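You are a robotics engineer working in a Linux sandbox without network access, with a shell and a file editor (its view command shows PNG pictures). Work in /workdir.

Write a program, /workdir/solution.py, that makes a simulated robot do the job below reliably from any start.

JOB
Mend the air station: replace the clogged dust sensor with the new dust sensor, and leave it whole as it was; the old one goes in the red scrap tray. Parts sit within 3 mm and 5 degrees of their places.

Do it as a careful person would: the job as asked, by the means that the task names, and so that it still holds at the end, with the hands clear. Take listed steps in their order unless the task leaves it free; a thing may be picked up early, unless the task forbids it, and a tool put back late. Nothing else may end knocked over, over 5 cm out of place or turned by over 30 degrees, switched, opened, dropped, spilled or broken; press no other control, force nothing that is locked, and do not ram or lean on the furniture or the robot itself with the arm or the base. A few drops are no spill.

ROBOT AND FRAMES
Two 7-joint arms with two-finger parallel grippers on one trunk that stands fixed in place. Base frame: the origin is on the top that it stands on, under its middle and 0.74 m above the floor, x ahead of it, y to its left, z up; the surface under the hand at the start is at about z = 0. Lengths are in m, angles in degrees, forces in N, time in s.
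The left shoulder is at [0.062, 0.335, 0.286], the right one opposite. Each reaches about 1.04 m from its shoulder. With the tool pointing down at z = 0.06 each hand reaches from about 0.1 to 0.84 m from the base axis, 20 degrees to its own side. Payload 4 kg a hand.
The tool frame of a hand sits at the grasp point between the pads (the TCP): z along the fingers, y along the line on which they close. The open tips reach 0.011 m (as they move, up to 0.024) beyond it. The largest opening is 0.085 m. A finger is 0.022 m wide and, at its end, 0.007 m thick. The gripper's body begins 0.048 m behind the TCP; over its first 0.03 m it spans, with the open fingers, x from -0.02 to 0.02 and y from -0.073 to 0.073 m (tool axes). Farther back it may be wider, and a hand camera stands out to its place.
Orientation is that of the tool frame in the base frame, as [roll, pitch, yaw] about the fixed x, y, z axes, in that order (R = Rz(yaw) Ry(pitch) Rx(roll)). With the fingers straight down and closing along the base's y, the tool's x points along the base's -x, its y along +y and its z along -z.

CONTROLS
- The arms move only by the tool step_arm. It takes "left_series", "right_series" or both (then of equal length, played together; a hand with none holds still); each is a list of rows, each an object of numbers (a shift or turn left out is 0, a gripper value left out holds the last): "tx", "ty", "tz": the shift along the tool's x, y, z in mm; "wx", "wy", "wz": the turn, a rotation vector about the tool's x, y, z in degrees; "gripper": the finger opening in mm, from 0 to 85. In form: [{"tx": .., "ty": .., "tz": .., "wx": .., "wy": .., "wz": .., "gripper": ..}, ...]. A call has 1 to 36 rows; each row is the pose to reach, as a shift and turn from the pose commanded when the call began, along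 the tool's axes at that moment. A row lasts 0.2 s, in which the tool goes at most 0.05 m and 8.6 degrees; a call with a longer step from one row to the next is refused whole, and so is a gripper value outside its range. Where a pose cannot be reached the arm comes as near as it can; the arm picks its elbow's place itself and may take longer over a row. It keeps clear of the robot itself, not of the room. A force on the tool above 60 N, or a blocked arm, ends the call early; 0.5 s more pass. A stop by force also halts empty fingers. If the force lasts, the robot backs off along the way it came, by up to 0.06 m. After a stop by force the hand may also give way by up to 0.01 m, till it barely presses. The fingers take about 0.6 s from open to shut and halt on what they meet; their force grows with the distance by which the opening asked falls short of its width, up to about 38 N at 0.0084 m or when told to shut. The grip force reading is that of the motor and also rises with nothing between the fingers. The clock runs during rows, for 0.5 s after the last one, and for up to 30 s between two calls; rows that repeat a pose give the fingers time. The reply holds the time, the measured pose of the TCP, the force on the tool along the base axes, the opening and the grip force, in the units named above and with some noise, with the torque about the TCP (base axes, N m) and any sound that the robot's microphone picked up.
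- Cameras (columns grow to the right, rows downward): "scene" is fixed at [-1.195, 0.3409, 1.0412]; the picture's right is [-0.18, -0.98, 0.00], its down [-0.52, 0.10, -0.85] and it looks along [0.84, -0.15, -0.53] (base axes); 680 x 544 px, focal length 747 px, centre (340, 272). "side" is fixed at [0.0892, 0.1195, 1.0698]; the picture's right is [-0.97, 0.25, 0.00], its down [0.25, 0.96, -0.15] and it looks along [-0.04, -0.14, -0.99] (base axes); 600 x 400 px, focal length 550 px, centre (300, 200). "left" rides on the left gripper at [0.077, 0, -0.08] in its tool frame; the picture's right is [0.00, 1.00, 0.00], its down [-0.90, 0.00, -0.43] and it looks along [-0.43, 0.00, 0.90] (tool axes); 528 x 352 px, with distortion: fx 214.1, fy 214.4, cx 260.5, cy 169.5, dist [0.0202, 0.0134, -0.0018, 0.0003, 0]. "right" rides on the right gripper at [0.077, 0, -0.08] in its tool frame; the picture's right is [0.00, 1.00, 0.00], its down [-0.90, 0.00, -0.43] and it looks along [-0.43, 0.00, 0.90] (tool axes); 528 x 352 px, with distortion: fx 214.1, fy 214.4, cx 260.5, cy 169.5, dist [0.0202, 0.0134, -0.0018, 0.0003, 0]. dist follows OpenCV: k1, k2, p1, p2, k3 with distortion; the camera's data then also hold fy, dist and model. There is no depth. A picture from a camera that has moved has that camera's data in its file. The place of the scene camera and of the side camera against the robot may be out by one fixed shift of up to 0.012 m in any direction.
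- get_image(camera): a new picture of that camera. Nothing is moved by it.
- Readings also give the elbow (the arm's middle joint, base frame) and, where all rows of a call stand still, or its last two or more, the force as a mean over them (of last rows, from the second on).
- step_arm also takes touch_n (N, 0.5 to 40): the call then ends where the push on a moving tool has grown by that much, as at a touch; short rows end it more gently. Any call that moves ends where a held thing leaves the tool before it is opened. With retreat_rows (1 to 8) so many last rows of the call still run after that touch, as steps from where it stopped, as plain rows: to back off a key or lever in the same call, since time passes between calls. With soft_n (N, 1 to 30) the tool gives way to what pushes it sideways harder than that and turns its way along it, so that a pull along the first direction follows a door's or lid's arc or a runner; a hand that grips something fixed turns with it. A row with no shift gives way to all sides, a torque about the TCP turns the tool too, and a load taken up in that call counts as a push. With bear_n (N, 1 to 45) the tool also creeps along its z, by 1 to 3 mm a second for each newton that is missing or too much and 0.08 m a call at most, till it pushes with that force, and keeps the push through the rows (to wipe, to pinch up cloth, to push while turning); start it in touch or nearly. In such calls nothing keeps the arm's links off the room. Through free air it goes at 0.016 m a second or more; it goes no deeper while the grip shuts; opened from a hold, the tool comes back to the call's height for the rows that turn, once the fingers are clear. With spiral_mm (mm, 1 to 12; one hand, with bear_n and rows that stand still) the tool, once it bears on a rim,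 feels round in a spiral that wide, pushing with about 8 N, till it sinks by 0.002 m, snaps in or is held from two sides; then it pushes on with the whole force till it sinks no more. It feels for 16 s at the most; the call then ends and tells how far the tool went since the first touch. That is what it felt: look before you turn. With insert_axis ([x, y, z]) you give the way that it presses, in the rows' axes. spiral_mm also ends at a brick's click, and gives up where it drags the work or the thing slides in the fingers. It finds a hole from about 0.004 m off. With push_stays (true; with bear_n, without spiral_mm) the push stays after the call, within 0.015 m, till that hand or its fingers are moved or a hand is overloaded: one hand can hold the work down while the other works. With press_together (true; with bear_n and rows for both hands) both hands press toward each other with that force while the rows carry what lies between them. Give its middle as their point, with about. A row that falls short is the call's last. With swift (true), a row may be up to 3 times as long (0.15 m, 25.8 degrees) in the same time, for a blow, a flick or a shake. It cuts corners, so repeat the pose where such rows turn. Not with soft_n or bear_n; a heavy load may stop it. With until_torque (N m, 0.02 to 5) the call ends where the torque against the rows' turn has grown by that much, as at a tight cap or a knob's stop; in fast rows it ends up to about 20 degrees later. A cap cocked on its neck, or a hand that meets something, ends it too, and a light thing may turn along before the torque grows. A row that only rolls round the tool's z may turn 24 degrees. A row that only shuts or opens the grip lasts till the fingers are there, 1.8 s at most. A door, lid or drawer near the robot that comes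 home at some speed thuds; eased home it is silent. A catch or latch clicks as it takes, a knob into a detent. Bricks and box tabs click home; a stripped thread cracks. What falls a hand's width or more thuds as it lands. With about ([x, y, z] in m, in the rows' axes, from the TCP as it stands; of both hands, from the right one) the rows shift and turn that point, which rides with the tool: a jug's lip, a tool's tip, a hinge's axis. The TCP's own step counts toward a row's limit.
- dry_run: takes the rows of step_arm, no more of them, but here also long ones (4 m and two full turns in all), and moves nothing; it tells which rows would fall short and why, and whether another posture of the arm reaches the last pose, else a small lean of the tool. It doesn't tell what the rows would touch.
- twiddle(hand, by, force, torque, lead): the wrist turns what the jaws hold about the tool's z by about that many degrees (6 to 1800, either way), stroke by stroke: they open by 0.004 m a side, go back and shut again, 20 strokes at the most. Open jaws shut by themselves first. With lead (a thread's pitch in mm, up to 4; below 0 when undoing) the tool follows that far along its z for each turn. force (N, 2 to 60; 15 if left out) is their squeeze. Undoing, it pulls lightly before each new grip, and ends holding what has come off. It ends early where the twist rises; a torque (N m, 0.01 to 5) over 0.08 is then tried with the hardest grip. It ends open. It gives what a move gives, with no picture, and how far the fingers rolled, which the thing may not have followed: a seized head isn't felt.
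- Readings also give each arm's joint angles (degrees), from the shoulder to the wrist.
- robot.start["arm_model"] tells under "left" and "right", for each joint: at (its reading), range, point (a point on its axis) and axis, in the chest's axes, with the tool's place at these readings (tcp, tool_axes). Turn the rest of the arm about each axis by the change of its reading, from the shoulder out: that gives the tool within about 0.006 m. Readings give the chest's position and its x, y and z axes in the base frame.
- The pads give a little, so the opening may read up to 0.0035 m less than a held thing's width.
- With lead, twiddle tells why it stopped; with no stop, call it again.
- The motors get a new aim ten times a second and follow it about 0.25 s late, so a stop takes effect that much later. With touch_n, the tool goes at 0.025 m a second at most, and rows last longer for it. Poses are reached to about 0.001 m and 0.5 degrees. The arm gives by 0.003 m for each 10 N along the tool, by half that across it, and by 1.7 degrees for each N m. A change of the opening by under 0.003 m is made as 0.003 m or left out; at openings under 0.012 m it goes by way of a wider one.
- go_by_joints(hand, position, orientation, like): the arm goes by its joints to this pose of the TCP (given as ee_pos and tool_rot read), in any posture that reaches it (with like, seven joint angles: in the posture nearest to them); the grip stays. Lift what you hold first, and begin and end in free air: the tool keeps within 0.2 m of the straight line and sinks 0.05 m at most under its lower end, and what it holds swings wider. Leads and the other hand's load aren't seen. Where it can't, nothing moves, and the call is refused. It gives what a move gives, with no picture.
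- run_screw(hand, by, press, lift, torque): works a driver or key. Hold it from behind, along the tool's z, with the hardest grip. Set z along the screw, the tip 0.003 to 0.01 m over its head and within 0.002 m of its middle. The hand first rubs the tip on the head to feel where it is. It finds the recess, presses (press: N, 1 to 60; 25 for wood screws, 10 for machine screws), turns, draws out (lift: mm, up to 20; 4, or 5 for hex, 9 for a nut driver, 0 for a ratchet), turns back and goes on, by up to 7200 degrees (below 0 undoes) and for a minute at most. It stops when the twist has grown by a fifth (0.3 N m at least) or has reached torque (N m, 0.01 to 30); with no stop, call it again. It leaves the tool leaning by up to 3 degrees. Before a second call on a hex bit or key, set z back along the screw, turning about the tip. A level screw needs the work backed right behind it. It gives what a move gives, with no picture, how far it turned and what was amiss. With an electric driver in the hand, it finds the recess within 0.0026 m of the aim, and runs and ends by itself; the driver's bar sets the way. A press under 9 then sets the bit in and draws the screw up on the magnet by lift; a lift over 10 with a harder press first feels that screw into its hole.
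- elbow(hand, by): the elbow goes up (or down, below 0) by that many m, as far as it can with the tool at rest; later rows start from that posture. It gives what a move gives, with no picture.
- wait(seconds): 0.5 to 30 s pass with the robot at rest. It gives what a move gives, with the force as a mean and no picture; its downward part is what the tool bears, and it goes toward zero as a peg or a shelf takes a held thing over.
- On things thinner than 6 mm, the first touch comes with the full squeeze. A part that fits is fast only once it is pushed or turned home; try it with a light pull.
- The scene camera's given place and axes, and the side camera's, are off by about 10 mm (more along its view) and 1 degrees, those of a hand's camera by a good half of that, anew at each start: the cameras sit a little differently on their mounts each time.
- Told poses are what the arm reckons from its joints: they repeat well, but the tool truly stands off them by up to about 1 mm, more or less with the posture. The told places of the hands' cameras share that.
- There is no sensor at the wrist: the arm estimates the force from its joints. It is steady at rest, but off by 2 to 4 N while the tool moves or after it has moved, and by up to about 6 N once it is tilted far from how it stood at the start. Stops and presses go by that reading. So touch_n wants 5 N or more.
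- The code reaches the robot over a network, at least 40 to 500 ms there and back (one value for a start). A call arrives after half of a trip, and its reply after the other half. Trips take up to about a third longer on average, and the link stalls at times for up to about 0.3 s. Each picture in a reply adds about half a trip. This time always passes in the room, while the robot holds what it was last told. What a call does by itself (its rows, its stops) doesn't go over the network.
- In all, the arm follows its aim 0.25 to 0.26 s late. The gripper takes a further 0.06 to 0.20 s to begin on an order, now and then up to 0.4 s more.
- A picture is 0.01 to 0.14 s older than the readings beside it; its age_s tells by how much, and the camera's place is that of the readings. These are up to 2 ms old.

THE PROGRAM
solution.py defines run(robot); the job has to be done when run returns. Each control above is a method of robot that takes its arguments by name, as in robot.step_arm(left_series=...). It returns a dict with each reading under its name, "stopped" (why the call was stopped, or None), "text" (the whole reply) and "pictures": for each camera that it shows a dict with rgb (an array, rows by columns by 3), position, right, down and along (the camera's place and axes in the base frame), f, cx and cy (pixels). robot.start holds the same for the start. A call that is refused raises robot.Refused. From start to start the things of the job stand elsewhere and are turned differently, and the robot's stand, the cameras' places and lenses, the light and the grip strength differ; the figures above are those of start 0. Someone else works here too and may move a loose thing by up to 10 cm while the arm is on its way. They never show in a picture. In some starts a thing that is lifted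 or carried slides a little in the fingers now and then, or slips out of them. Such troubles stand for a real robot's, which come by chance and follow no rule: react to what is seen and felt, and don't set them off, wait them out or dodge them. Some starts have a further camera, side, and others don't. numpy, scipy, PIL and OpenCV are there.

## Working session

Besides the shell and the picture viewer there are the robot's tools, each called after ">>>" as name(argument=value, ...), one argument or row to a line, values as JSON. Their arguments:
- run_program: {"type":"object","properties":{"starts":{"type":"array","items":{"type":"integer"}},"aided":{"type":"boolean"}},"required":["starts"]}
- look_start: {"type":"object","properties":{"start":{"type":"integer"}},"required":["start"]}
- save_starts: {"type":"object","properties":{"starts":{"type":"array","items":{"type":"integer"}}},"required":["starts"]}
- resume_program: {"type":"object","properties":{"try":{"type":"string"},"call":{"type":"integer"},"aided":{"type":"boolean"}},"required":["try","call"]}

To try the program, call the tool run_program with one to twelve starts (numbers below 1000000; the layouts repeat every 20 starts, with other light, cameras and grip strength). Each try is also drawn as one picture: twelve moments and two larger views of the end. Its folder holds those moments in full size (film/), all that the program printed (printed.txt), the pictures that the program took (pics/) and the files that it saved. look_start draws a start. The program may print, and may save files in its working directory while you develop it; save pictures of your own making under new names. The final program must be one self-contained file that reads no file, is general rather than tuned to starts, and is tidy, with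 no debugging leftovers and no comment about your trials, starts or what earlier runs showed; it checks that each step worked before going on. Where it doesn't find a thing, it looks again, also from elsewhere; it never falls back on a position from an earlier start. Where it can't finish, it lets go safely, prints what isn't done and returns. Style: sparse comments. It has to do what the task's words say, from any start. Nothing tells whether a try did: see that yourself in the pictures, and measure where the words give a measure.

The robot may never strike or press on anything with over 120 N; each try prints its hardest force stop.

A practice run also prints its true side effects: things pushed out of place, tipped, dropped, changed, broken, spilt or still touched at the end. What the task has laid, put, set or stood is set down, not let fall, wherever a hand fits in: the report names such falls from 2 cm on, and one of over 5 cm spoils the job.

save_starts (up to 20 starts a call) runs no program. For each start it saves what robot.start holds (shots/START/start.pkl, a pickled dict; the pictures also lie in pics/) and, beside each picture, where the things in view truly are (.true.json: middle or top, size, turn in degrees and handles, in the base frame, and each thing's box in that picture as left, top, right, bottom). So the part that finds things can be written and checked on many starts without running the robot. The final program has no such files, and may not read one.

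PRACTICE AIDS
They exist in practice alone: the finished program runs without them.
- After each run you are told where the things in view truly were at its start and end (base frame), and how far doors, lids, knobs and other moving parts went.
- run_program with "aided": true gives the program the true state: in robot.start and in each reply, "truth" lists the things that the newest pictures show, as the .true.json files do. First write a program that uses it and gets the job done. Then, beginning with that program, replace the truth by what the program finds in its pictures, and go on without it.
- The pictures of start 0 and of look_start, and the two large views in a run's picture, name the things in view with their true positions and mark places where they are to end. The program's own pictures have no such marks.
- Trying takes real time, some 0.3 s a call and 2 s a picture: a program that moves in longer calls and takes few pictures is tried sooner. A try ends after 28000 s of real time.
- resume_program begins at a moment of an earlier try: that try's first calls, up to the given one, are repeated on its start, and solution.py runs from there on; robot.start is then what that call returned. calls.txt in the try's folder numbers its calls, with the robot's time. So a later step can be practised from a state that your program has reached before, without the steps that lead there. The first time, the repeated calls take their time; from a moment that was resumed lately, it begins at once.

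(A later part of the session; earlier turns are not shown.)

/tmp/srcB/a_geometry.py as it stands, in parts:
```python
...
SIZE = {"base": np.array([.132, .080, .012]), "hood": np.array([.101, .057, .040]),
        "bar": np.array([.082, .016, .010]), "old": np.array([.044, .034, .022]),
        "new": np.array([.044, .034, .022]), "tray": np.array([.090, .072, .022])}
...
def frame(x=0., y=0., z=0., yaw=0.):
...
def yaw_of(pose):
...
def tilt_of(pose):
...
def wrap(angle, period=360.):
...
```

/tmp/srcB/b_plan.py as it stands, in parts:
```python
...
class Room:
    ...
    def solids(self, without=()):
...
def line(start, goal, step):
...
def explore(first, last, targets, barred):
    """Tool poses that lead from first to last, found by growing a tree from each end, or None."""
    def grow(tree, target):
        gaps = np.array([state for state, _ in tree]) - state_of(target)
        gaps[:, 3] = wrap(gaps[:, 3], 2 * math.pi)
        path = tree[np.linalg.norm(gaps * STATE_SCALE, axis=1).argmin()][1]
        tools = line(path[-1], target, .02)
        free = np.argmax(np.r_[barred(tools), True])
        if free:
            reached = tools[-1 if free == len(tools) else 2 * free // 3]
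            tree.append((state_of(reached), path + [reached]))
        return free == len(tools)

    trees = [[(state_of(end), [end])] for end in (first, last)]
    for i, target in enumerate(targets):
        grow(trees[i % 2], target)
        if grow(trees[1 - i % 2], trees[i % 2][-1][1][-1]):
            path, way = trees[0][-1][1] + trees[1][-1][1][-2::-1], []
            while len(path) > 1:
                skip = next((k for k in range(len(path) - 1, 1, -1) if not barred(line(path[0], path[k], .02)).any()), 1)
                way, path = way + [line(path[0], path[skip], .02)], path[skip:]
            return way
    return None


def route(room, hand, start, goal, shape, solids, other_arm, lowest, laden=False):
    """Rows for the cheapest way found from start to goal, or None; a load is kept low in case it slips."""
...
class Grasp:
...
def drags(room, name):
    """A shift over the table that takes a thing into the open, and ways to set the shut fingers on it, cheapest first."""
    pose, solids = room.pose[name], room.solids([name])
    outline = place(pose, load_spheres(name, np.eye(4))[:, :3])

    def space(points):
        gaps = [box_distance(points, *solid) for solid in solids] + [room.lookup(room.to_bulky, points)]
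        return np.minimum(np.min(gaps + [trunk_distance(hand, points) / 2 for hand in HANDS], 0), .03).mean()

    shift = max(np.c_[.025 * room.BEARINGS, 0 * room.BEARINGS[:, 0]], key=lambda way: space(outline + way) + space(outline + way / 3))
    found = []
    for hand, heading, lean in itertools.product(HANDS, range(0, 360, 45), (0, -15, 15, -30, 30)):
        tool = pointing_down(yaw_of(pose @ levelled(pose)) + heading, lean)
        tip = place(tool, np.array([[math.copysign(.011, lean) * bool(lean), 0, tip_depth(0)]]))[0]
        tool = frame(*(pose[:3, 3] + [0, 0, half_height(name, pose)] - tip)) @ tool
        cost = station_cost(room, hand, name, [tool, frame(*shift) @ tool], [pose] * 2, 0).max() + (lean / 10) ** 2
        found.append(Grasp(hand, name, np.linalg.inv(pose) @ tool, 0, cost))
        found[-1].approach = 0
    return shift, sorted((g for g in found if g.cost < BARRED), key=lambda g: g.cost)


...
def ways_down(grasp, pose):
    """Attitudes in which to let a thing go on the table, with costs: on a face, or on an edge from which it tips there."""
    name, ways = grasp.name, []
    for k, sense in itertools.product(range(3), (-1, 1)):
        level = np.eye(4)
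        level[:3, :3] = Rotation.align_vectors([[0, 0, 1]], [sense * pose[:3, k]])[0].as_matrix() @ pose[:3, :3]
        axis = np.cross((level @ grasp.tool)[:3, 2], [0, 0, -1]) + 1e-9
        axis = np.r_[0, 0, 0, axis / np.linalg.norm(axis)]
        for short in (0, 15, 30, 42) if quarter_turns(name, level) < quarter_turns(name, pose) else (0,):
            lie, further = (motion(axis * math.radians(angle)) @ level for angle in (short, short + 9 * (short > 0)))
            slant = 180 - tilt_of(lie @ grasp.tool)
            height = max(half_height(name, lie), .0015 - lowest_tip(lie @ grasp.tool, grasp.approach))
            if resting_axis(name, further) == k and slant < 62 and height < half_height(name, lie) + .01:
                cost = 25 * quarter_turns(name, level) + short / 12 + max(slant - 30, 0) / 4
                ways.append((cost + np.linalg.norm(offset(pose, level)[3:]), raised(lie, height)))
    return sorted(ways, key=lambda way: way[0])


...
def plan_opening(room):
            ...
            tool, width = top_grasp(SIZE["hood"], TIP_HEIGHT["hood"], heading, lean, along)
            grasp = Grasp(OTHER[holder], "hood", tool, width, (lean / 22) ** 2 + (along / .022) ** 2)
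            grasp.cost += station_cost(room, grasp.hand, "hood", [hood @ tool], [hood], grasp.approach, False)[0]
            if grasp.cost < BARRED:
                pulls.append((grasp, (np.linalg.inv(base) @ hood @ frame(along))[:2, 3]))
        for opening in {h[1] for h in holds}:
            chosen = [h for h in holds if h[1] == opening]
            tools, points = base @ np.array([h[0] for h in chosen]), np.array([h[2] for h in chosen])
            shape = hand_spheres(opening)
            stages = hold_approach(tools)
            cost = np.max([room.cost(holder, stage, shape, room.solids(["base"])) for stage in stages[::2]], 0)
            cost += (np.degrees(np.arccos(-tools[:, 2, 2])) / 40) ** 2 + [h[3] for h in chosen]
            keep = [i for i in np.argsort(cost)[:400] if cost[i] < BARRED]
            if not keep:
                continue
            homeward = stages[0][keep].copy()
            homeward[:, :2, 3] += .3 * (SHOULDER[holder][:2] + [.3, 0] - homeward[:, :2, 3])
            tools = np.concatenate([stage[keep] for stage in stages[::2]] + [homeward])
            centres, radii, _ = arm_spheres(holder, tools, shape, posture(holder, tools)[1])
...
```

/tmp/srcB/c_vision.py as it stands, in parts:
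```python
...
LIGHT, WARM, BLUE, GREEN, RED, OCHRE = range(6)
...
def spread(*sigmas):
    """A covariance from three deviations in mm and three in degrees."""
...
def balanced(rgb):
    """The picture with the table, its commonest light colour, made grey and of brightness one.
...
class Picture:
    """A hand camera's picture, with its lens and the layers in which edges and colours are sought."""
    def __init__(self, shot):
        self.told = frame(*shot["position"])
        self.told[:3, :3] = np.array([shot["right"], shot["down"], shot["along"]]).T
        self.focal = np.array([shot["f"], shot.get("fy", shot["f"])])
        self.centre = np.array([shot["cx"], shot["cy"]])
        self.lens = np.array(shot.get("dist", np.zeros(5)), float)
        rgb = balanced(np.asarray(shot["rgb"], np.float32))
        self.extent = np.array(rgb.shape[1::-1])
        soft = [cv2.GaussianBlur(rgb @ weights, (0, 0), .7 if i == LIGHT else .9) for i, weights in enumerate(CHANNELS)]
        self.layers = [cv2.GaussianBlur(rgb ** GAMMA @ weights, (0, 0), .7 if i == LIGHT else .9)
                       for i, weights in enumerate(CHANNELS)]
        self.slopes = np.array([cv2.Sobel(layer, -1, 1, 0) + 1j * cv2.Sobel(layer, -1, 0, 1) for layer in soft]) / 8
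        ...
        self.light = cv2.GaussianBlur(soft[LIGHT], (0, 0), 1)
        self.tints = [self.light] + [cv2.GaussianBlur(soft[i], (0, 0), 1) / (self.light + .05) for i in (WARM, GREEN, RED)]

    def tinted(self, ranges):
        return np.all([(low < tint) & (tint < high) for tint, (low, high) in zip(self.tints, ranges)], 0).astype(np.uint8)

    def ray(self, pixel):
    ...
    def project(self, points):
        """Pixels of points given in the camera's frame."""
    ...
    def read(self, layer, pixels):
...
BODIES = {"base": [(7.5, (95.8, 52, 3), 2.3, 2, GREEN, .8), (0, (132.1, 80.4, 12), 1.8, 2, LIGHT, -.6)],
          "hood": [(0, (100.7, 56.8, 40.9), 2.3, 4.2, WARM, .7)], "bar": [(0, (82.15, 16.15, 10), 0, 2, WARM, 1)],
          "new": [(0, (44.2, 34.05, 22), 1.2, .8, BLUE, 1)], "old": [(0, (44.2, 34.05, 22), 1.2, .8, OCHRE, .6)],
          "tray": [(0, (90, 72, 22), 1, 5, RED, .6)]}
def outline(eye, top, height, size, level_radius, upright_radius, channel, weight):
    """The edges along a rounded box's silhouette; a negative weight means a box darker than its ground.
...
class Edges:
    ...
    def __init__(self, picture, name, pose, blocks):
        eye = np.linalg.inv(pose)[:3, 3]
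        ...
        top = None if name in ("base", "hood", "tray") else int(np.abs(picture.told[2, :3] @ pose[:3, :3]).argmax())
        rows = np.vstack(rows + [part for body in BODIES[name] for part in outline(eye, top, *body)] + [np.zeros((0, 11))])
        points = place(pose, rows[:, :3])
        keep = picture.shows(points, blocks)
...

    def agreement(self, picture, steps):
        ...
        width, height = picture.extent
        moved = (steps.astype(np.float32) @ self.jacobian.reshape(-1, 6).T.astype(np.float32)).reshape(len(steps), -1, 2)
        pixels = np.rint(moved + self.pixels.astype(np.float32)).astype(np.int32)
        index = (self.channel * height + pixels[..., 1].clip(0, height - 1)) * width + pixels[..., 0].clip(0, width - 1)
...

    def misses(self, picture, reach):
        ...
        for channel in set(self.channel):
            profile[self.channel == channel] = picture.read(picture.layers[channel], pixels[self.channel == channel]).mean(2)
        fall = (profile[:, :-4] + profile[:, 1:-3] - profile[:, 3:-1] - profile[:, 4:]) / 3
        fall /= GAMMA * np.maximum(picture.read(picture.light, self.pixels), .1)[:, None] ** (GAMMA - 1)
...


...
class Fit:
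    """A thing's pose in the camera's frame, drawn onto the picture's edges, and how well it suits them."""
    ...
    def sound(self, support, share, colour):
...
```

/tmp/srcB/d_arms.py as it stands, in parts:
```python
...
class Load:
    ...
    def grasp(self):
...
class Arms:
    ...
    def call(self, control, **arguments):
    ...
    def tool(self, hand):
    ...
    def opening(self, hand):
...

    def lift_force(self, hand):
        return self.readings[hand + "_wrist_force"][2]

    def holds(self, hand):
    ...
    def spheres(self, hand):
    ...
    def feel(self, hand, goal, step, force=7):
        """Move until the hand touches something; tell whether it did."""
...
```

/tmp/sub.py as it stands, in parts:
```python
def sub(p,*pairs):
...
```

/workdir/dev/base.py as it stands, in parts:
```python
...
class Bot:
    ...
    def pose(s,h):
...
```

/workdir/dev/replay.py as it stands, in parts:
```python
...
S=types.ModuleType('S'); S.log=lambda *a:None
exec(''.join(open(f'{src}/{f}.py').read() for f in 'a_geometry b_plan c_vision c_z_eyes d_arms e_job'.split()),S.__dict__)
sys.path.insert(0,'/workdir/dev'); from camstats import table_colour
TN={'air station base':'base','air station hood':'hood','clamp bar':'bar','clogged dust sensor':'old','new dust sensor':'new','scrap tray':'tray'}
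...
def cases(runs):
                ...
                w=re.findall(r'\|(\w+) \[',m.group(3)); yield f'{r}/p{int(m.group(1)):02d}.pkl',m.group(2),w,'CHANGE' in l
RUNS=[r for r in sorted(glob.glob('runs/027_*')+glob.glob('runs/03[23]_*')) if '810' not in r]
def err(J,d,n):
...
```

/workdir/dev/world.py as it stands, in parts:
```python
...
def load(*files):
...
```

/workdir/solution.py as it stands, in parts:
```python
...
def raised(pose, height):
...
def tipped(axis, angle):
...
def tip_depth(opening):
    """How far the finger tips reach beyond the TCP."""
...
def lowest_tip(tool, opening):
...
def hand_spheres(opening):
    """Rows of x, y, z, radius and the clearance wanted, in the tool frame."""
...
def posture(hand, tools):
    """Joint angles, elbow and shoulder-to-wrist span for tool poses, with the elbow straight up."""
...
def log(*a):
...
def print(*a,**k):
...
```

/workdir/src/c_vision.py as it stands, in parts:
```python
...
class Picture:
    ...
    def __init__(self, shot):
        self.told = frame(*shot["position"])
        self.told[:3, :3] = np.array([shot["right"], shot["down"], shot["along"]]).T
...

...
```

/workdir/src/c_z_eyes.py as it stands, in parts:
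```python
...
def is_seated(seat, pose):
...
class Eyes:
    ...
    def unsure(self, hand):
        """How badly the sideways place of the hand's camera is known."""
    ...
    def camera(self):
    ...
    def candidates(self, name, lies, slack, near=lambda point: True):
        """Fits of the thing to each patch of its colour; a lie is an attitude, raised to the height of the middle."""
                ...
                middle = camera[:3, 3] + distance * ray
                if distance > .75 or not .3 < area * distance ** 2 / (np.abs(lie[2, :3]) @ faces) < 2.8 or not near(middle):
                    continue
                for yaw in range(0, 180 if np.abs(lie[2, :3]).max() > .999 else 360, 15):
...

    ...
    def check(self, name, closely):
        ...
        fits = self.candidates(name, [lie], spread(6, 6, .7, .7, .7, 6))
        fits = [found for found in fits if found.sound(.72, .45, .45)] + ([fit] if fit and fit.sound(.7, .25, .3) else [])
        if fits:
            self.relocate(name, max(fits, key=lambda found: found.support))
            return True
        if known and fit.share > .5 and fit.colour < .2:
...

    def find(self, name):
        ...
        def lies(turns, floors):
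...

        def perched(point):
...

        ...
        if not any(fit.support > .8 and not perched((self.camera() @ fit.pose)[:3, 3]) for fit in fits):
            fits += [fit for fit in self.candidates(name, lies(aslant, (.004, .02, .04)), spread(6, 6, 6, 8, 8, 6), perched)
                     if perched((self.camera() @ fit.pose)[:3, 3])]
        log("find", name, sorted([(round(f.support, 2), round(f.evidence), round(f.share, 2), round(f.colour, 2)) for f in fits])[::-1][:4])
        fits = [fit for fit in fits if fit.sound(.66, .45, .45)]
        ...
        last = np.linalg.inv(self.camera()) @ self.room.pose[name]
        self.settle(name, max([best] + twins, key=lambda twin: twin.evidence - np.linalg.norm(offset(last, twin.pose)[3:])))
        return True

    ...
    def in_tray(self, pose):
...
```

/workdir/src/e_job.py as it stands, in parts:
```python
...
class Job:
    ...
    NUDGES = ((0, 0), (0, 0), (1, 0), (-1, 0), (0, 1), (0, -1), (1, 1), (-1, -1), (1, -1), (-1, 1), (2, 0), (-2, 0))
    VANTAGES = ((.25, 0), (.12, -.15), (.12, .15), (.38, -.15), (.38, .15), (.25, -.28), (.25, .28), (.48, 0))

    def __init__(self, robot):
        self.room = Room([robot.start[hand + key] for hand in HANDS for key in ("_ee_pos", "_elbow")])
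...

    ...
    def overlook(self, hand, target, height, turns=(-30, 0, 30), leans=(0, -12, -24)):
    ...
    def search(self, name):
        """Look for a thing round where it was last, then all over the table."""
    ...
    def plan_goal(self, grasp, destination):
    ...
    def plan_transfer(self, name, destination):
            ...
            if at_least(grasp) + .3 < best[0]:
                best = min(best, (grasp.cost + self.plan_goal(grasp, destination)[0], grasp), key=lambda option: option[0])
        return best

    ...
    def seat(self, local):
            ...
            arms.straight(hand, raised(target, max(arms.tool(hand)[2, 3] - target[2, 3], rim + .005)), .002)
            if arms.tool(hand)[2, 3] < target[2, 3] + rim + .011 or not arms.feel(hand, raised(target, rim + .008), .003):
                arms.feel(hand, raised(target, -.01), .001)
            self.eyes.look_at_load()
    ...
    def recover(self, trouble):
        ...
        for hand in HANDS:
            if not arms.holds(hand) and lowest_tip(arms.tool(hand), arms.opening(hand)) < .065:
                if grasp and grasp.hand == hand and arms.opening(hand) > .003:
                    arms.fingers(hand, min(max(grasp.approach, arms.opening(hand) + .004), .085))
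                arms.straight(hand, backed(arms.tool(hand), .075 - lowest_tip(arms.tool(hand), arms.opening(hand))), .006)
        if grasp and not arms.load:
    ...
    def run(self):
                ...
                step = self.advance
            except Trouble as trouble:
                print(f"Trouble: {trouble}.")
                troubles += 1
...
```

```bash
cd /workdir && export OMP_NUM_THREADS=1 OPENBLAS_NUM_THREADS=1 && grep -E " p3[5-9] " runs/032_start819/log.txt | cut -c1-200;  grep -E " p(59|60|61) " runs/033_start802/log.txt | cut -c1-200; python3 dev/why.py none:032819/p37:base none:033802/p60:base none:027413/p21:tray
```

```text
  p35 c160 r reach | hood s0.88 v1.00 c1.00 x2 |hood [-0.6  0.1  0. ] -0.2 t0 u0.5  
  p36 c168 r hover | hood s0.90 v1.00 c0.88 x0; base s1.00 v0.41 c0.90 x0 |base [ 0.2 -0.  -0. ] 0.0 t0 |hood [ 0.4  0.5 -0.2] -0.2 t0 u0.5  
  p37 c170 r hover | hood s0.88 v1.00 c0.92 x2; base s0.77 v0.11 c1.00 x1 |base [ 0.3  0.1 -0. ] -0.0 t0 |hood [0.  0.2 0.3] 0.3 t0 u0.5  
  p38 c174 r look_at_load<seat<put | hood s0.88 v1.00 c0.92 x1 |hood [0.5 0.4 0.2] -0.2 t0 u0.5  
  p39 c183 r confirm<let_go | hood s0.88 v1.00 c1.00 x1 |hood [-0.7  0.2  0. ] -0.1 t0 u0.5  
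  p59 c281 r hover | hood s0.90 v1.00 c0.91 x0; base s0.99 v0.41 c0.90 x2 |base [ 0.6  0.6 -0. ] 0.1 t0 |hood [ 1.2  1.3 -0. ] 0.3 t0 u0.4  
  p60 c283 r hover | hood s0.92 v1.00 c0.83 x0; base s0.70 v0.10 c1.00 x15 |base [ 1.2  1.2 -0. ] -0.1 t0 |hood [ 1.4  0.3 -0.1] -0.2 t0 u0.4  
  p61 c287 r look_at_load<seat<put | hood s0.91 v1.00 c0.83 x0 |hood [ 1.3  1.  -0. ] 0.3 t0 u0.4  
none:032819/p37:base hover s0.77 v0.11 c1.00 [ 0.5  0.5  0.  -0.7 -0.1 -0.6]
none:033802/p60:base hover s0.75 v0.10 c1.00 [ 1.7  1.5 -0.3  0.3 -0.  -1.7]
none:027413/p21:tray confirm<let_go s0.71 v0.86 c0.88 [-0.4  0.4  0.1 -0.5 -0.1 -0.1]
```

View /tmp/m.png

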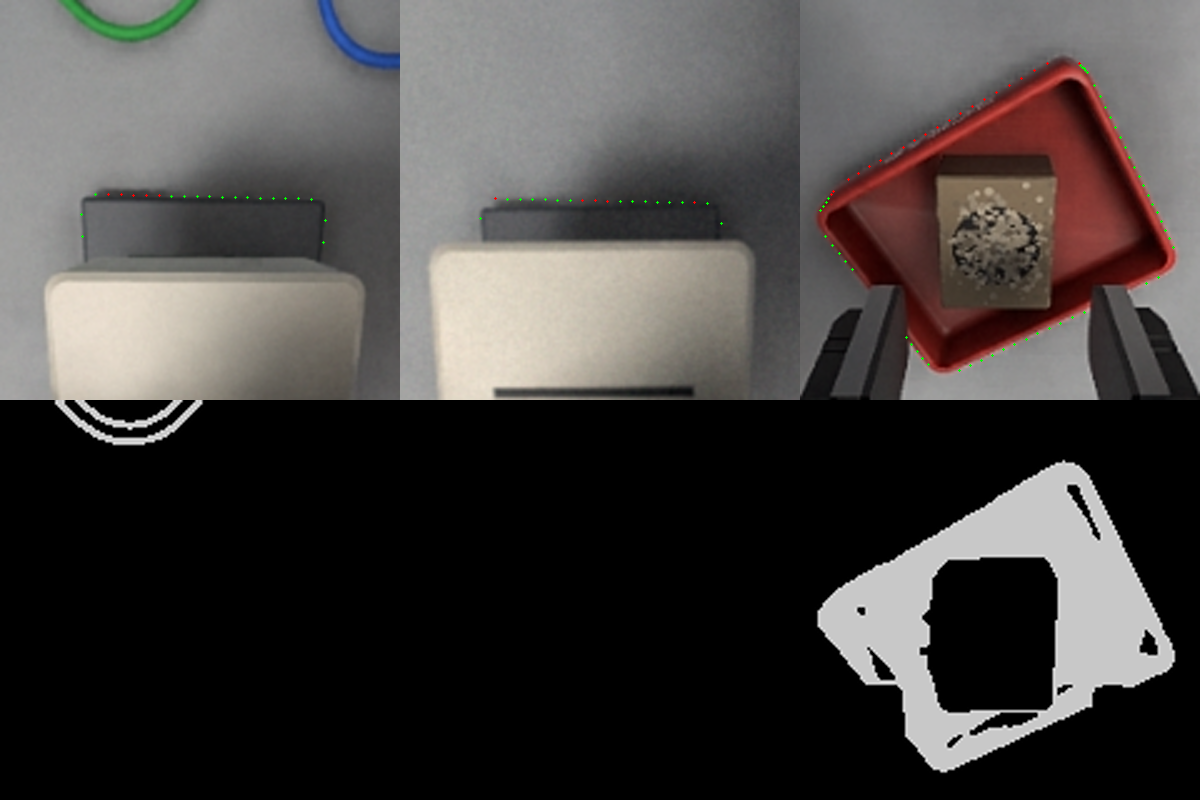

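```bash
cd /workdir && export OMP_NUM_THREADS=1 OPENBLAS_NUM_THREADS=1 && cat > /tmp/faces.py <<'E'
import sys; sys.path.insert(0,'/workdir/dev')
from replay import *
name=sys.argv[1]; size=S.SIZE[name]; best=collections.defaultdict(list)
for f,tag,w,ch in cases(sorted(glob.glob('runs/03[239]_*'))+sorted(glob.glob('runs/027_*'))):
    d=pickle.load(open(f,'rb'))
    t=[t for t in d['truth'] if TN.get(t['name'])==name]
    if not t or name in d['missing'] or t[0].get('tilt',0)>2 or (name in d['on'] and name!='hood' and ('bar' in d['on'] or 'hood' in d['on'])) or (d['load'] and d['load'][1]==name): continue
    P=d['pose'][name]
    if S.tilt_of(P)>2 or np.linalg.norm(P[:3,3]-t[0]['centre'])>.003: continue
    if abs(S.wrap(S.yaw_of(P)-t[0]['yaw']))>90: P=P@S.frame(yaw=180)
    pic=d['pic']; told=S.frame(*pic['position']); told[:3,:3]=np.array([pic['right'],pic['down'],pic['along']]).T
    C=np.linalg.inv(told@d['mount'][d['hand']])@P; eye=np.linalg.inv(C)[:3,3]
    if abs(C[0,3]/C[2,3])>1.0 or not -.65<C[1,3]/C[2,3]<.1: continue
    for k in range(3):
        s=np.sign(eye[k]); q=(abs(eye[k])-size[k]/2)/np.linalg.norm(eye)**2
        best[k,s].append((q,f,C))
rows=[]
for (k,s),v in sorted(best.items()):
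    row=[]; seen=set()
    for q,f,C in sorted(v,key=lambda e:-e[0]):
        if f[:18] in seen: continue
        seen.add(f[:18]); d=pickle.load(open(f,'rb')); pic=S.Picture(d['pic'])
        n=np.eye(3)[k]*s; up=np.array([0,1.,0]) if k==2 else np.array([0,0,1.]); right=np.cross(up,n)
        W=size.max()*.56; H=W*.62 if k<2 else W*.8
        u,vv=np.meshgrid(np.linspace(-W,W,300),np.linspace(H,-H,int(300*H/W)))
        pts=n*size[k]/2+u[...,None]*right+vv[...,None]*up
        px=pic.project(pts@C[:3,:3].T+C[:3,3]).astype(np.float32)
        im=cv2.remap(np.clip(S.balanced(d['pic']['rgb'].astype(np.float32))*170,0,255).astype(np.uint8)[...,::-1],px[...,0],px[...,1],cv2.INTER_CUBIC).copy()
        cv2.putText(im,'%s%s'%('+' if s>0 else '-','xyz'[k]),(3,18),0,.6,(0,0,255),2); row.append(im)
        if len(row)==5: break
    if len(row)==5: rows.append(np.hstack(row))
cv2.imwrite('/tmp/m.png',np.vstack(rows))
E
python3 /tmp/faces.py new
```

```text
(no output)
```

View /tmp/m.png

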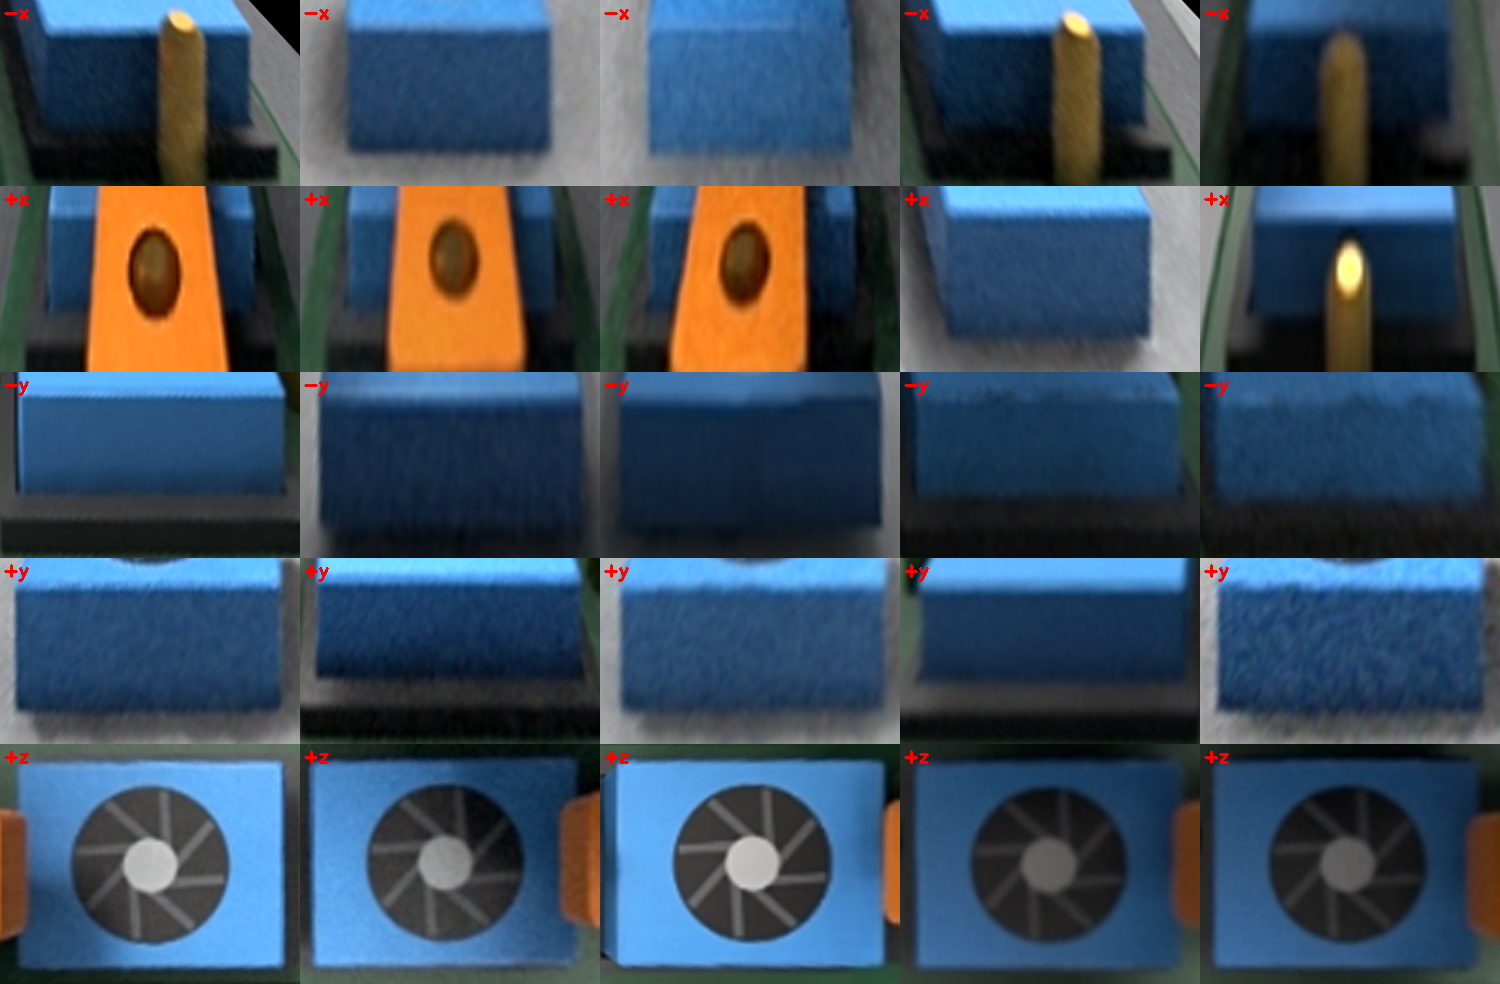

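```bash
cd /workdir && cat > final.sh <<'E'
#!/bin/sh
cd /workdir/src; cat a_geometry.py b_plan.py c_vision.py c_z_eyes.py d_arms.py e_job.py | grep -v '^ *log(' > ../solution.py; python -m py_compile ../solution.py && rm -rf ../__pycache__
E
chmod +x final.sh; ./final.sh; wc solution.py; (python3 -m pyflakes solution.py; python3 -m pycodestyle --max-line-length=130 solution.py) 2>&1 | head; awk 'length>125' solution.py | wc -l; awk '{print length}' solution.py | sort -n | tail -5; grep -n "log\b\|truth\|open(\|pickle" solution.py; python3 - <<'E'
import ast,collections,re
s=open('/workdir/solution.py').read(); t=ast.parse(s)
names=collections.Counter(re.findall(r'[A-Za-z_]\w*',s))
print([n for n,c in names.items() if c==1 and re.search(r'(def |class |self\.|^)'+n+r'\b *[(=:,]',s,re.M)])
for f in ast.walk(t):
    if isinstance(f,ast.FunctionDef):
        st={n.id for n in ast.walk(f) if isinstance(n,ast.Name) and isinstance(n.ctx,ast.Store)}|{a.arg for a in f.args.args}
        ld={n.id for n in ast.walk(f) if isinstance(n,ast.Name) and isinstance(n.ctx,ast.Load)}
        u=st-ld-{'_','self'}
        if u: print(f.name,u)
E
```

```text
 1930 12180 99972 solution.py
python3.13: No module named pyflakes
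python3.13: No module named pycodestyle
16
131
132
133
134
139
[]
```

```bash
cd /workdir && grep -n '.\{121,\}' src/[a-e]*.py | grep -v ' log(' | awk -F: '{print $1":"$2": "length($0)-length($1)-length($2)-2}' | xargs; grep -h '.\{126,\}' src/[a-e]*.py | grep -v ' log('
```

```text
src/b_plan.py:152: 121 src/b_plan.py:265: 122 src/b_plan.py:273: 134 src/b_plan.py:294: 123 src/b_plan.py:354: 131 src/c_vision.py:65: 123 src/c_vision.py:68: 122 src/c_vision.py:112: 127 src/c_vision.py:121: 139 src/c_vision.py:122: 133 src/c_vision.py:170: 123 src/c_vision.py:188: 121 src/c_vision.py:202: 125 src/c_vision.py:259: 132 src/c_z_eyes.py:127: 127 src/c_z_eyes.py:147: 131 src/c_z_eyes.py:191: 124 src/c_z_eyes.py:239: 122 src/c_z_eyes.py:261: 124 src/c_z_eyes.py:269: 131 src/c_z_eyes.py:272: 124 src/c_z_eyes.py:339: 130 src/d_arms.py:146: 126 src/d_arms.py:161: 126 src/d_arms.py:199: 128 src/e_job.py:80: 129 src/e_job.py:81: 131 src/e_job.py:118: 123 src/e_job.py:266: 122 src/e_job.py:321: 128 src/e_job.py:427: 122
    shift = max(np.c_[.025 * room.BEARINGS, 0 * room.BEARINGS[:, 0]], key=lambda way: space(outline + way) + space(outline + way / 3))
    ledge = np.array([(x * sx, y * sy, .006) for x, y in ((.061, .035), (.0595, .0335), (.058, .032), (.0595, .018), (.045, .0345))
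    return np.c_[(centre + radius * out) / 1000, np.cross([0, 0, 1], out), sense * out, np.tile([channel, weight], (count, 1))]
    "hood": [straight_mark((x + 1.06 * s, -15, 20.45), (x + 1.06 * s, 15, 20.45), 3, (-s, 0, 0), LIGHT, 1) for x in SLOTS for s in (-1, 1)]
    + [straight_mark((x - 1, 17.95 * s, 20.45), (x + 1, 17.95 * s, 20.45), 1, (0, -s, 0), LIGHT, 1) for x in SLOTS for s in (-1, 1)],
    fits = {slip: Fit(picture, name, start @ frame(slip), doubt, blocks) for slip in (SLOTS[3:8] / 1000 if name == "hood" else [0])}
            boxes.append((tool @ frame(0, side * (opening / 2 + gap + y / 2), tip_depth(opening) - back), np.array([x, y, z])))
        doubt = doubt + 2 * fit.doubt + spread(lateral, lateral, lateral + .2, tilt, tilt, .2) + np.outer(sight, sight) * .004 ** 2
        twins = [Fit(self.picture, name, best.pose @ frame(yaw=yaw) @ tipped(0, roll), spread(2, 2, 2, 2, 2, 2), self.blocks(name))
            placed = self.in_tray(pose) and pose[2, 3] < .03 if self.on[name] == "tray" else is_seated(self.room.pose[name], pose)
            self.call("go_by_joints", hand=hand, position=goal[:3, 3].tolist(), like=posture(hand, goal[None])[0][0].tolist(),
        upright = [empty and lean < 12 and pose[2, 3] > .09 for lean, pose in zip(posture(hand, np.array(way))[0][:, 1], way)]
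        cost += 12 * np.clip(1 - gap / .16, 0, None) ** 2 + 2 * np.linalg.norm(spots[:, :3, 3] - self.tool(idle)[:3, 3], axis=1)
        for turns, height in (((-95, -75, -55), .08), ((-10, 10), .17), ((95, 75, 55), .08), ((-35, -25), .06), ((35, 25), .06)):
            if self.eyes.unsure(hand) > .00105 and self.overlook(hand, self.room.pose["base"][:3, 3], height, turns, (0, -12, 12)):
            way = route(room, holder, arms.tool(holder), ready, hand_spheres(opening), room.solids(), arms.spheres(puller), .10)
```

```bash
cd /workdir && cp -r src /tmp/src_pre_wrap && python3 - <<'E'
exec(open('/tmp/sub.py').read())
sub('b_plan.py',
('''            path, way = trees[0][-1][1] + trees[1][-1][1][-2::-1], []
            while len(path) > 1:
                skip = next((k for k in range(len(path) - 1, 1, -1) if not barred(line(path[0], path[k], .02)).any()), 1)
''','''            path, way = trees[0][-1][1] + trees[1][-1][1][-2::-1], []
            while len(path) > 1:
                shortcuts = (k for k in range(len(path) - 1, 1, -1) if not barred(line(path[0], path[k], .02)).any())
                skip = next(shortcuts, 1)
'''),
('''"""A shift over the table that takes a thing into the open, and ways to set the shut fingers on it, cheapest first."""''',
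 '''"""A shift that takes a thing into the open, and the ways to set the shut fingers on it, cheapest first."""'''),
('''    shift = max(np.c_[.025 * room.BEARINGS, 0 * room.BEARINGS[:, 0]], key=lambda way: space(outline + way) + space(outline + way / 3))
''','''    shifts = np.c_[.025 * room.BEARINGS, np.zeros(len(room.BEARINGS))]
    shift = max(shifts, key=lambda way: space(outline + way) + space(outline + way / 3))
'''),
('''"""Attitudes in which to let a thing go on the table, with costs: on a face, or on an edge from which it tips there."""''',
 '''"""Attitudes in which to let a thing go, with costs: on a face, or on an edge from which it tips there."""'''),
('''    ledge = np.array([(x * sx, y * sy, .006) for x, y in ((.061, .035), (.0595, .0335), (.058, .032), (.0595, .018), (.045, .0345))
                      for sx in (-1, 1) for sy in (-1, 1)])
''','''    quarter = ((.061, .035), (.0595, .0335), (.058, .032), (.0595, .018), (.045, .0345))
    ledge = np.array([(x * sx, y * sy, .006) for x, y in quarter for sx in (-1, 1) for sy in (-1, 1)])
'''))
sub('c_vision.py',
('''        self.tints = [self.light] + [cv2.GaussianBlur(soft[i], (0, 0), 1) / (self.light + .05) for i in (WARM, GREEN, RED)]
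''','''        self.tints = [self.light]
        self.tints += [cv2.GaussianBlur(soft[i], (0, 0), 1) / (self.light + .05) for i in (WARM, GREEN, RED)]
'''),
('''        return np.all([(low < tint) & (tint < high) for tint, (low, high) in zip(self.tints, ranges)], 0).astype(np.uint8)
''','''        within = [(low < tint) & (tint < high) for tint, (low, high) in zip(self.tints, ranges)]
        return np.all(within, 0).astype(np.uint8)
'''),
('''    return np.c_[(centre + radius * out) / 1000, np.cross([0, 0, 1], out), sense * out, np.tile([channel, weight], (count, 1))]
''','''    points = (centre + radius * out) / 1000
    return np.c_[points, np.cross([0, 0, 1], out), sense * out, np.tile([channel, weight], (count, 1))]
'''),
('''3, (-s, 0, 0), LIGHT, 1) for x in SLOTS for s in (-1, 1)]''','''3, (-s, 0, 0), LIGHT, 1)
             for x in SLOTS for s in (-1, 1)]'''),
('''1, (0, -s, 0), LIGHT, 1) for x in SLOTS for s in (-1, 1)],''','''1, (0, -s, 0), LIGHT, 1)
       for x in SLOTS for s in (-1, 1)],'''),
('''        rows = np.vstack(rows + [part for body in BODIES[name] for part in outline(eye, top, *body)] + [np.zeros((0, 11))])
''','''        rows += [part for body in BODIES[name] for part in outline(eye, top, *body)]
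        rows = np.vstack(rows + [np.zeros((0, 11))])
'''),
('''        moved = (steps.astype(np.float32) @ self.jacobian.reshape(-1, 6).T.astype(np.float32)).reshape(len(steps), -1, 2)
        pixels = np.rint(moved + self.pixels''','''        moved = steps.astype(np.float32) @ self.jacobian.reshape(-1, 6).T.astype(np.float32)
        pixels = np.rint(moved.reshape(len(steps), -1, 2) + self.pixels'''),
('''            profile[self.channel == channel] = picture.read(picture.layers[channel], pixels[self.channel == channel]).mean(2)
''','''            chosen = self.channel == channel
            profile[chosen] = picture.read(picture.layers[channel], pixels[chosen]).mean(2)
'''),
('''    fits = {slip: Fit(picture, name, start @ frame(slip), doubt, blocks) for slip in (SLOTS[3:8] / 1000 if name == "hood" else [0])}
''','''    slips = SLOTS[3:8] / 1000 if name == "hood" else [0]
    fits = {slip: Fit(picture, name, start @ frame(slip), doubt, blocks) for slip in slips}
'''))
sub('c_z_eyes.py',
('''            boxes.append((tool @ frame(0, side * (opening / 2 + gap + y / 2), tip_depth(opening) - back), np.array([x, y, z])))
''','''            middle = frame(0, side * (opening / 2 + gap + y / 2), tip_depth(opening) - back)
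            boxes.append((tool @ middle, np.array([x, y, z])))
'''),
('''        doubt = doubt + 2 * fit.doubt + spread(lateral, lateral, lateral + .2, tilt, tilt, .2) + np.outer(sight, sight) * .004 ** 2
''','''        bias = spread(lateral, lateral, lateral + .2, tilt, tilt, .2) + np.outer(sight, sight) * .004 ** 2
        doubt = doubt + 2 * fit.doubt + bias
'''),
('''                if distance > .75 or not .3 < area * distance ** 2 / (np.abs(lie[2, :3]) @ faces) < 2.8 or not near(middle):
''','''                likeness = area * distance ** 2 / (np.abs(lie[2, :3]) @ faces)
                if distance > .75 or not .3 < likeness < 2.8 or not near(middle):
'''),
('''        fits = [found for found in fits if found.sound(.72, .45, .45)] + ([fit] if fit and fit.sound(.7, .25, .3) else [])
''','''        fits = [found for found in fits if found.sound(.72, .45, .45)]
        if fit and fit.sound(.7, .25, .3):
            fits.append(fit)
'''),
('''            fits += [fit for fit in self.candidates(name, lies(aslant, (.004, .02, .04)), spread(6, 6, 6, 8, 8, 6), perched)
                     if perched((self.camera() @ fit.pose)[:3, 3])]
''','''            leaning = self.candidates(name, lies(aslant, (.004, .02, .04)), spread(6, 6, 6, 8, 8, 6), perched)
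            fits += [fit for fit in leaning if perched((self.camera() @ fit.pose)[:3, 3])]
'''),
('''        twins = [Fit(self.picture, name, best.pose @ frame(yaw=yaw) @ tipped(0, roll), spread(2, 2, 2, 2, 2, 2), self.blocks(name))
                 for yaw in (0, 180) for roll in (0, 180)]
''','''        flips = [frame(yaw=yaw) @ tipped(0, roll) for yaw in (0, 180) for roll in (0, 180)]
        blocks = self.blocks(name)
        twins = [best] + [Fit(self.picture, name, best.pose @ flip, spread(2, 2, 2, 2, 2, 2), blocks) for flip in flips]
'''),
('max([best] + twins, key','max(twins, key'),
('''            placed = self.in_tray(pose) and pose[2, 3] < .03 if self.on[name] == "tray" else is_seated(self.room.pose[name], pose)
''','''            if self.on[name] == "tray":
                placed = self.in_tray(pose) and pose[2, 3] < .03
            else:
                placed = is_seated(self.room.pose[name], pose)
'''))
sub('d_arms.py',
('''        try:
            self.call("go_by_joints", hand=hand, position=goal[:3, 3].tolist(), like=posture(hand, goal[None])[0][0].tolist(),
''','''        joints = posture(hand, goal[None])[0][0]
        try:
            self.call("go_by_joints", hand=hand, position=goal[:3, 3].tolist(), like=joints.tolist(),
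'''),
('''        upright = [empty and lean < 12 and pose[2, 3] > .09 for lean, pose in zip(posture(hand, np.array(way))[0][:, 1], way)]
''','''        leans = posture(hand, np.array(way))[0][:, 1]
        upright = [empty and lean < 12 and pose[2, 3] > .09 for lean, pose in zip(leans, way)]
'''),
('''** 2 + 2 * np.linalg.norm(spots[:, :3, 3] - self.tool(idle)[:3, 3], axis=1)
        cost += 4 * (spots[:, 0, 3] < .04)
''','''** 2 + 4 * (spots[:, 0, 3] < .04)
        cost += 2 * np.linalg.norm(spots[:, :3, 3] - self.tool(idle)[:3, 3], axis=1)
'''))
sub('e_job.py',
('''        for turns, height in (((-95, -75, -55), .08), ((-10, 10), .17), ((95, 75, 55), .08), ((-35, -25), .06), ((35, 25), .06)):
            if self.eyes.unsure(hand) > .00105 and self.overlook(hand, self.room.pose["base"][:3, 3], height, turns, (0, -12, 12)):
''','''        for turns, height in self.SIDES:
            station = self.room.pose["base"][:3, 3]
            if self.eyes.unsure(hand) > .00105 and self.overlook(hand, station, height, turns, (0, -12, 12)):
'''),
('''(.48, 0))
''','''(.48, 0))
    SIDES = (((-95, -75, -55), .08), ((-10, 10), .17), ((95, 75, 55), .08), ((-35, -25), .06), ((35, 25), .06))
'''),
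('''                best = min(best, (grasp.cost + self.plan_goal(grasp, destination)[0], grasp), key=lambda option: option[0])
''','''                cost = grasp.cost + self.plan_goal(grasp, destination)[0]
                best = min(best, (cost, grasp), key=lambda option: option[0])
'''),
('''            if arms.tool(hand)[2, 3] < target[2, 3] + rim + .011 or not arms.feel(hand, raised(target, rim + .008), .003):
''','''            close = arms.tool(hand)[2, 3] < target[2, 3] + rim + .011
            if close or not arms.feel(hand, raised(target, rim + .008), .003):
'''),
('''            way = route(room, holder, arms.tool(holder), ready, hand_spheres(opening), room.solids(), arms.spheres(puller), .10)
''','''            shape = hand_spheres(opening)
            way = route(room, holder, arms.tool(holder), ready, shape, room.solids(), arms.spheres(puller), .10)
'''),
('''            if not arms.holds(hand) and lowest_tip(arms.tool(hand), arms.opening(hand)) < .065:
''','''            if not arms.holds(hand) and arms.tip_height(hand) < .065:
'''),
('''.075 - lowest_tip(arms.tool(hand), arms.opening(hand))), .006)''','''.075 - arms.tip_height(hand)), .006)'''),
('''            except Trouble as trouble:
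                print(f"Trouble''','''            except (Trouble, ArithmeticError, LookupError, ValueError) as trouble:
                print(f"Trouble'''))
sub('d_arms.py',('''    def lift_force(self, hand):''','''    def tip_height(self, hand):
        return lowest_tip(self.tool(hand), self.opening(hand))

    def lift_force(self, hand):'''))
E
./final.sh; awk 'length>120' solution.py; ./build.sh; time sh dev/allmock.sh 2>&1 | tail -25; export OMP_NUM_THREADS=1 OPENBLAS_NUM_THREADS=1; V=12 python3 dev/replay.py none 7 track;  V=12 python3 dev/replay.py none 17 find
```

```text
0 cpu 9 t 315 pics 53 env [0.033 0.091 0.093] top 0.061  [] 
2 cpu 12 t 289 pics 45 env [0.024 0.11  0.062] top 0.061  [] 
4 cpu 11 t 249 pics 45 env [0.053 0.143 0.157] top 0.061  [] 
6 cpu 11 t 247 pics 45 env [0.025 0.153 0.152] top 0.061  [] 
8 cpu 10 t 252 pics 45 env [0.036 0.128 0.191] top 0.061  [] 
10 cpu 13 t 273 pics 48 env [0.039 0.098 0.105] top 0.061  [] 
12 cpu 11 t 251 pics 45 env [0.021 0.133 0.13 ] top 0.063  [] 
14 cpu 14 t 242 pics 45 env [0.054 0.205 0.137] top 0.061  [] 
16 cpu 15 t 268 pics 45 env [0.004 0.121 0.107] top 0.061  [('left', 'feel<reach<transfer', [0.41, 0.05, 0.04])] 
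18 cpu 18 t 323 pics 53 env [0.044 0.127 0.147] top 0.061  [] 
1 cpu 10 t 268 pics 45 env [0.024 0.131 0.1  ] top 0.061  [] 
3 cpu 13 t 261 pics 45 env [0.039 0.128 0.113] top 0.061  [] 
5 cpu 13 t 267 pics 45 env [0.05  0.085 0.013] top 0.061  [('right', 'overlook<survey', [0.52, -0.09, 0.25])] 
7 cpu 13 t 285 pics 45 env [0.048 0.118 0.094] top 0.061  [] 
9 cpu 12 t 265 pics 45 env [0.014 0.097 0.05 ] top 0.061  [('right', 'feel<reach<transfer', [0.38, 0.06, 0.04])] 
11 cpu 10 t 238 pics 45 env [0.028 0.099 0.203] top 0.061  [] 
13 cpu 14 t 247 pics 45 env [0.016 0.113 0.151] top 0.061  [('left', 'reach<transfer', [0.36, 0.05, 0.11])] 
15 cpu 13 t 254 pics 45 env [0.032 0.131 0.14 ] top 0.063  [] 
17 cpu 11 t 282 pics 45 env [0.039 0.138 0.137] top 0.061  [] 
19 cpu 11 t 240 pics 45 env [0.024 0.146 0.124] top 0.061  [] 
none fail 0/289 err [[0.6, 1.7, 2.3], [0.2, 0.5, 0.8]] 
    []
none fail 1/53 err [[1.0, 2.7, 4.9], [0.2, 0.8, 1.5]] find tray 1/11;
    [('find tray', '027413/p21')]
real	2m4.033s
user	3m24.122s
sys	0m34.634s
```

```bash
cd /workdir && ./final.sh && md5sum solution.py && cp solution.py /tmp/final_v1.py
```

```text
383c56a514d0670c12caada3a3003b24  solution.py
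```

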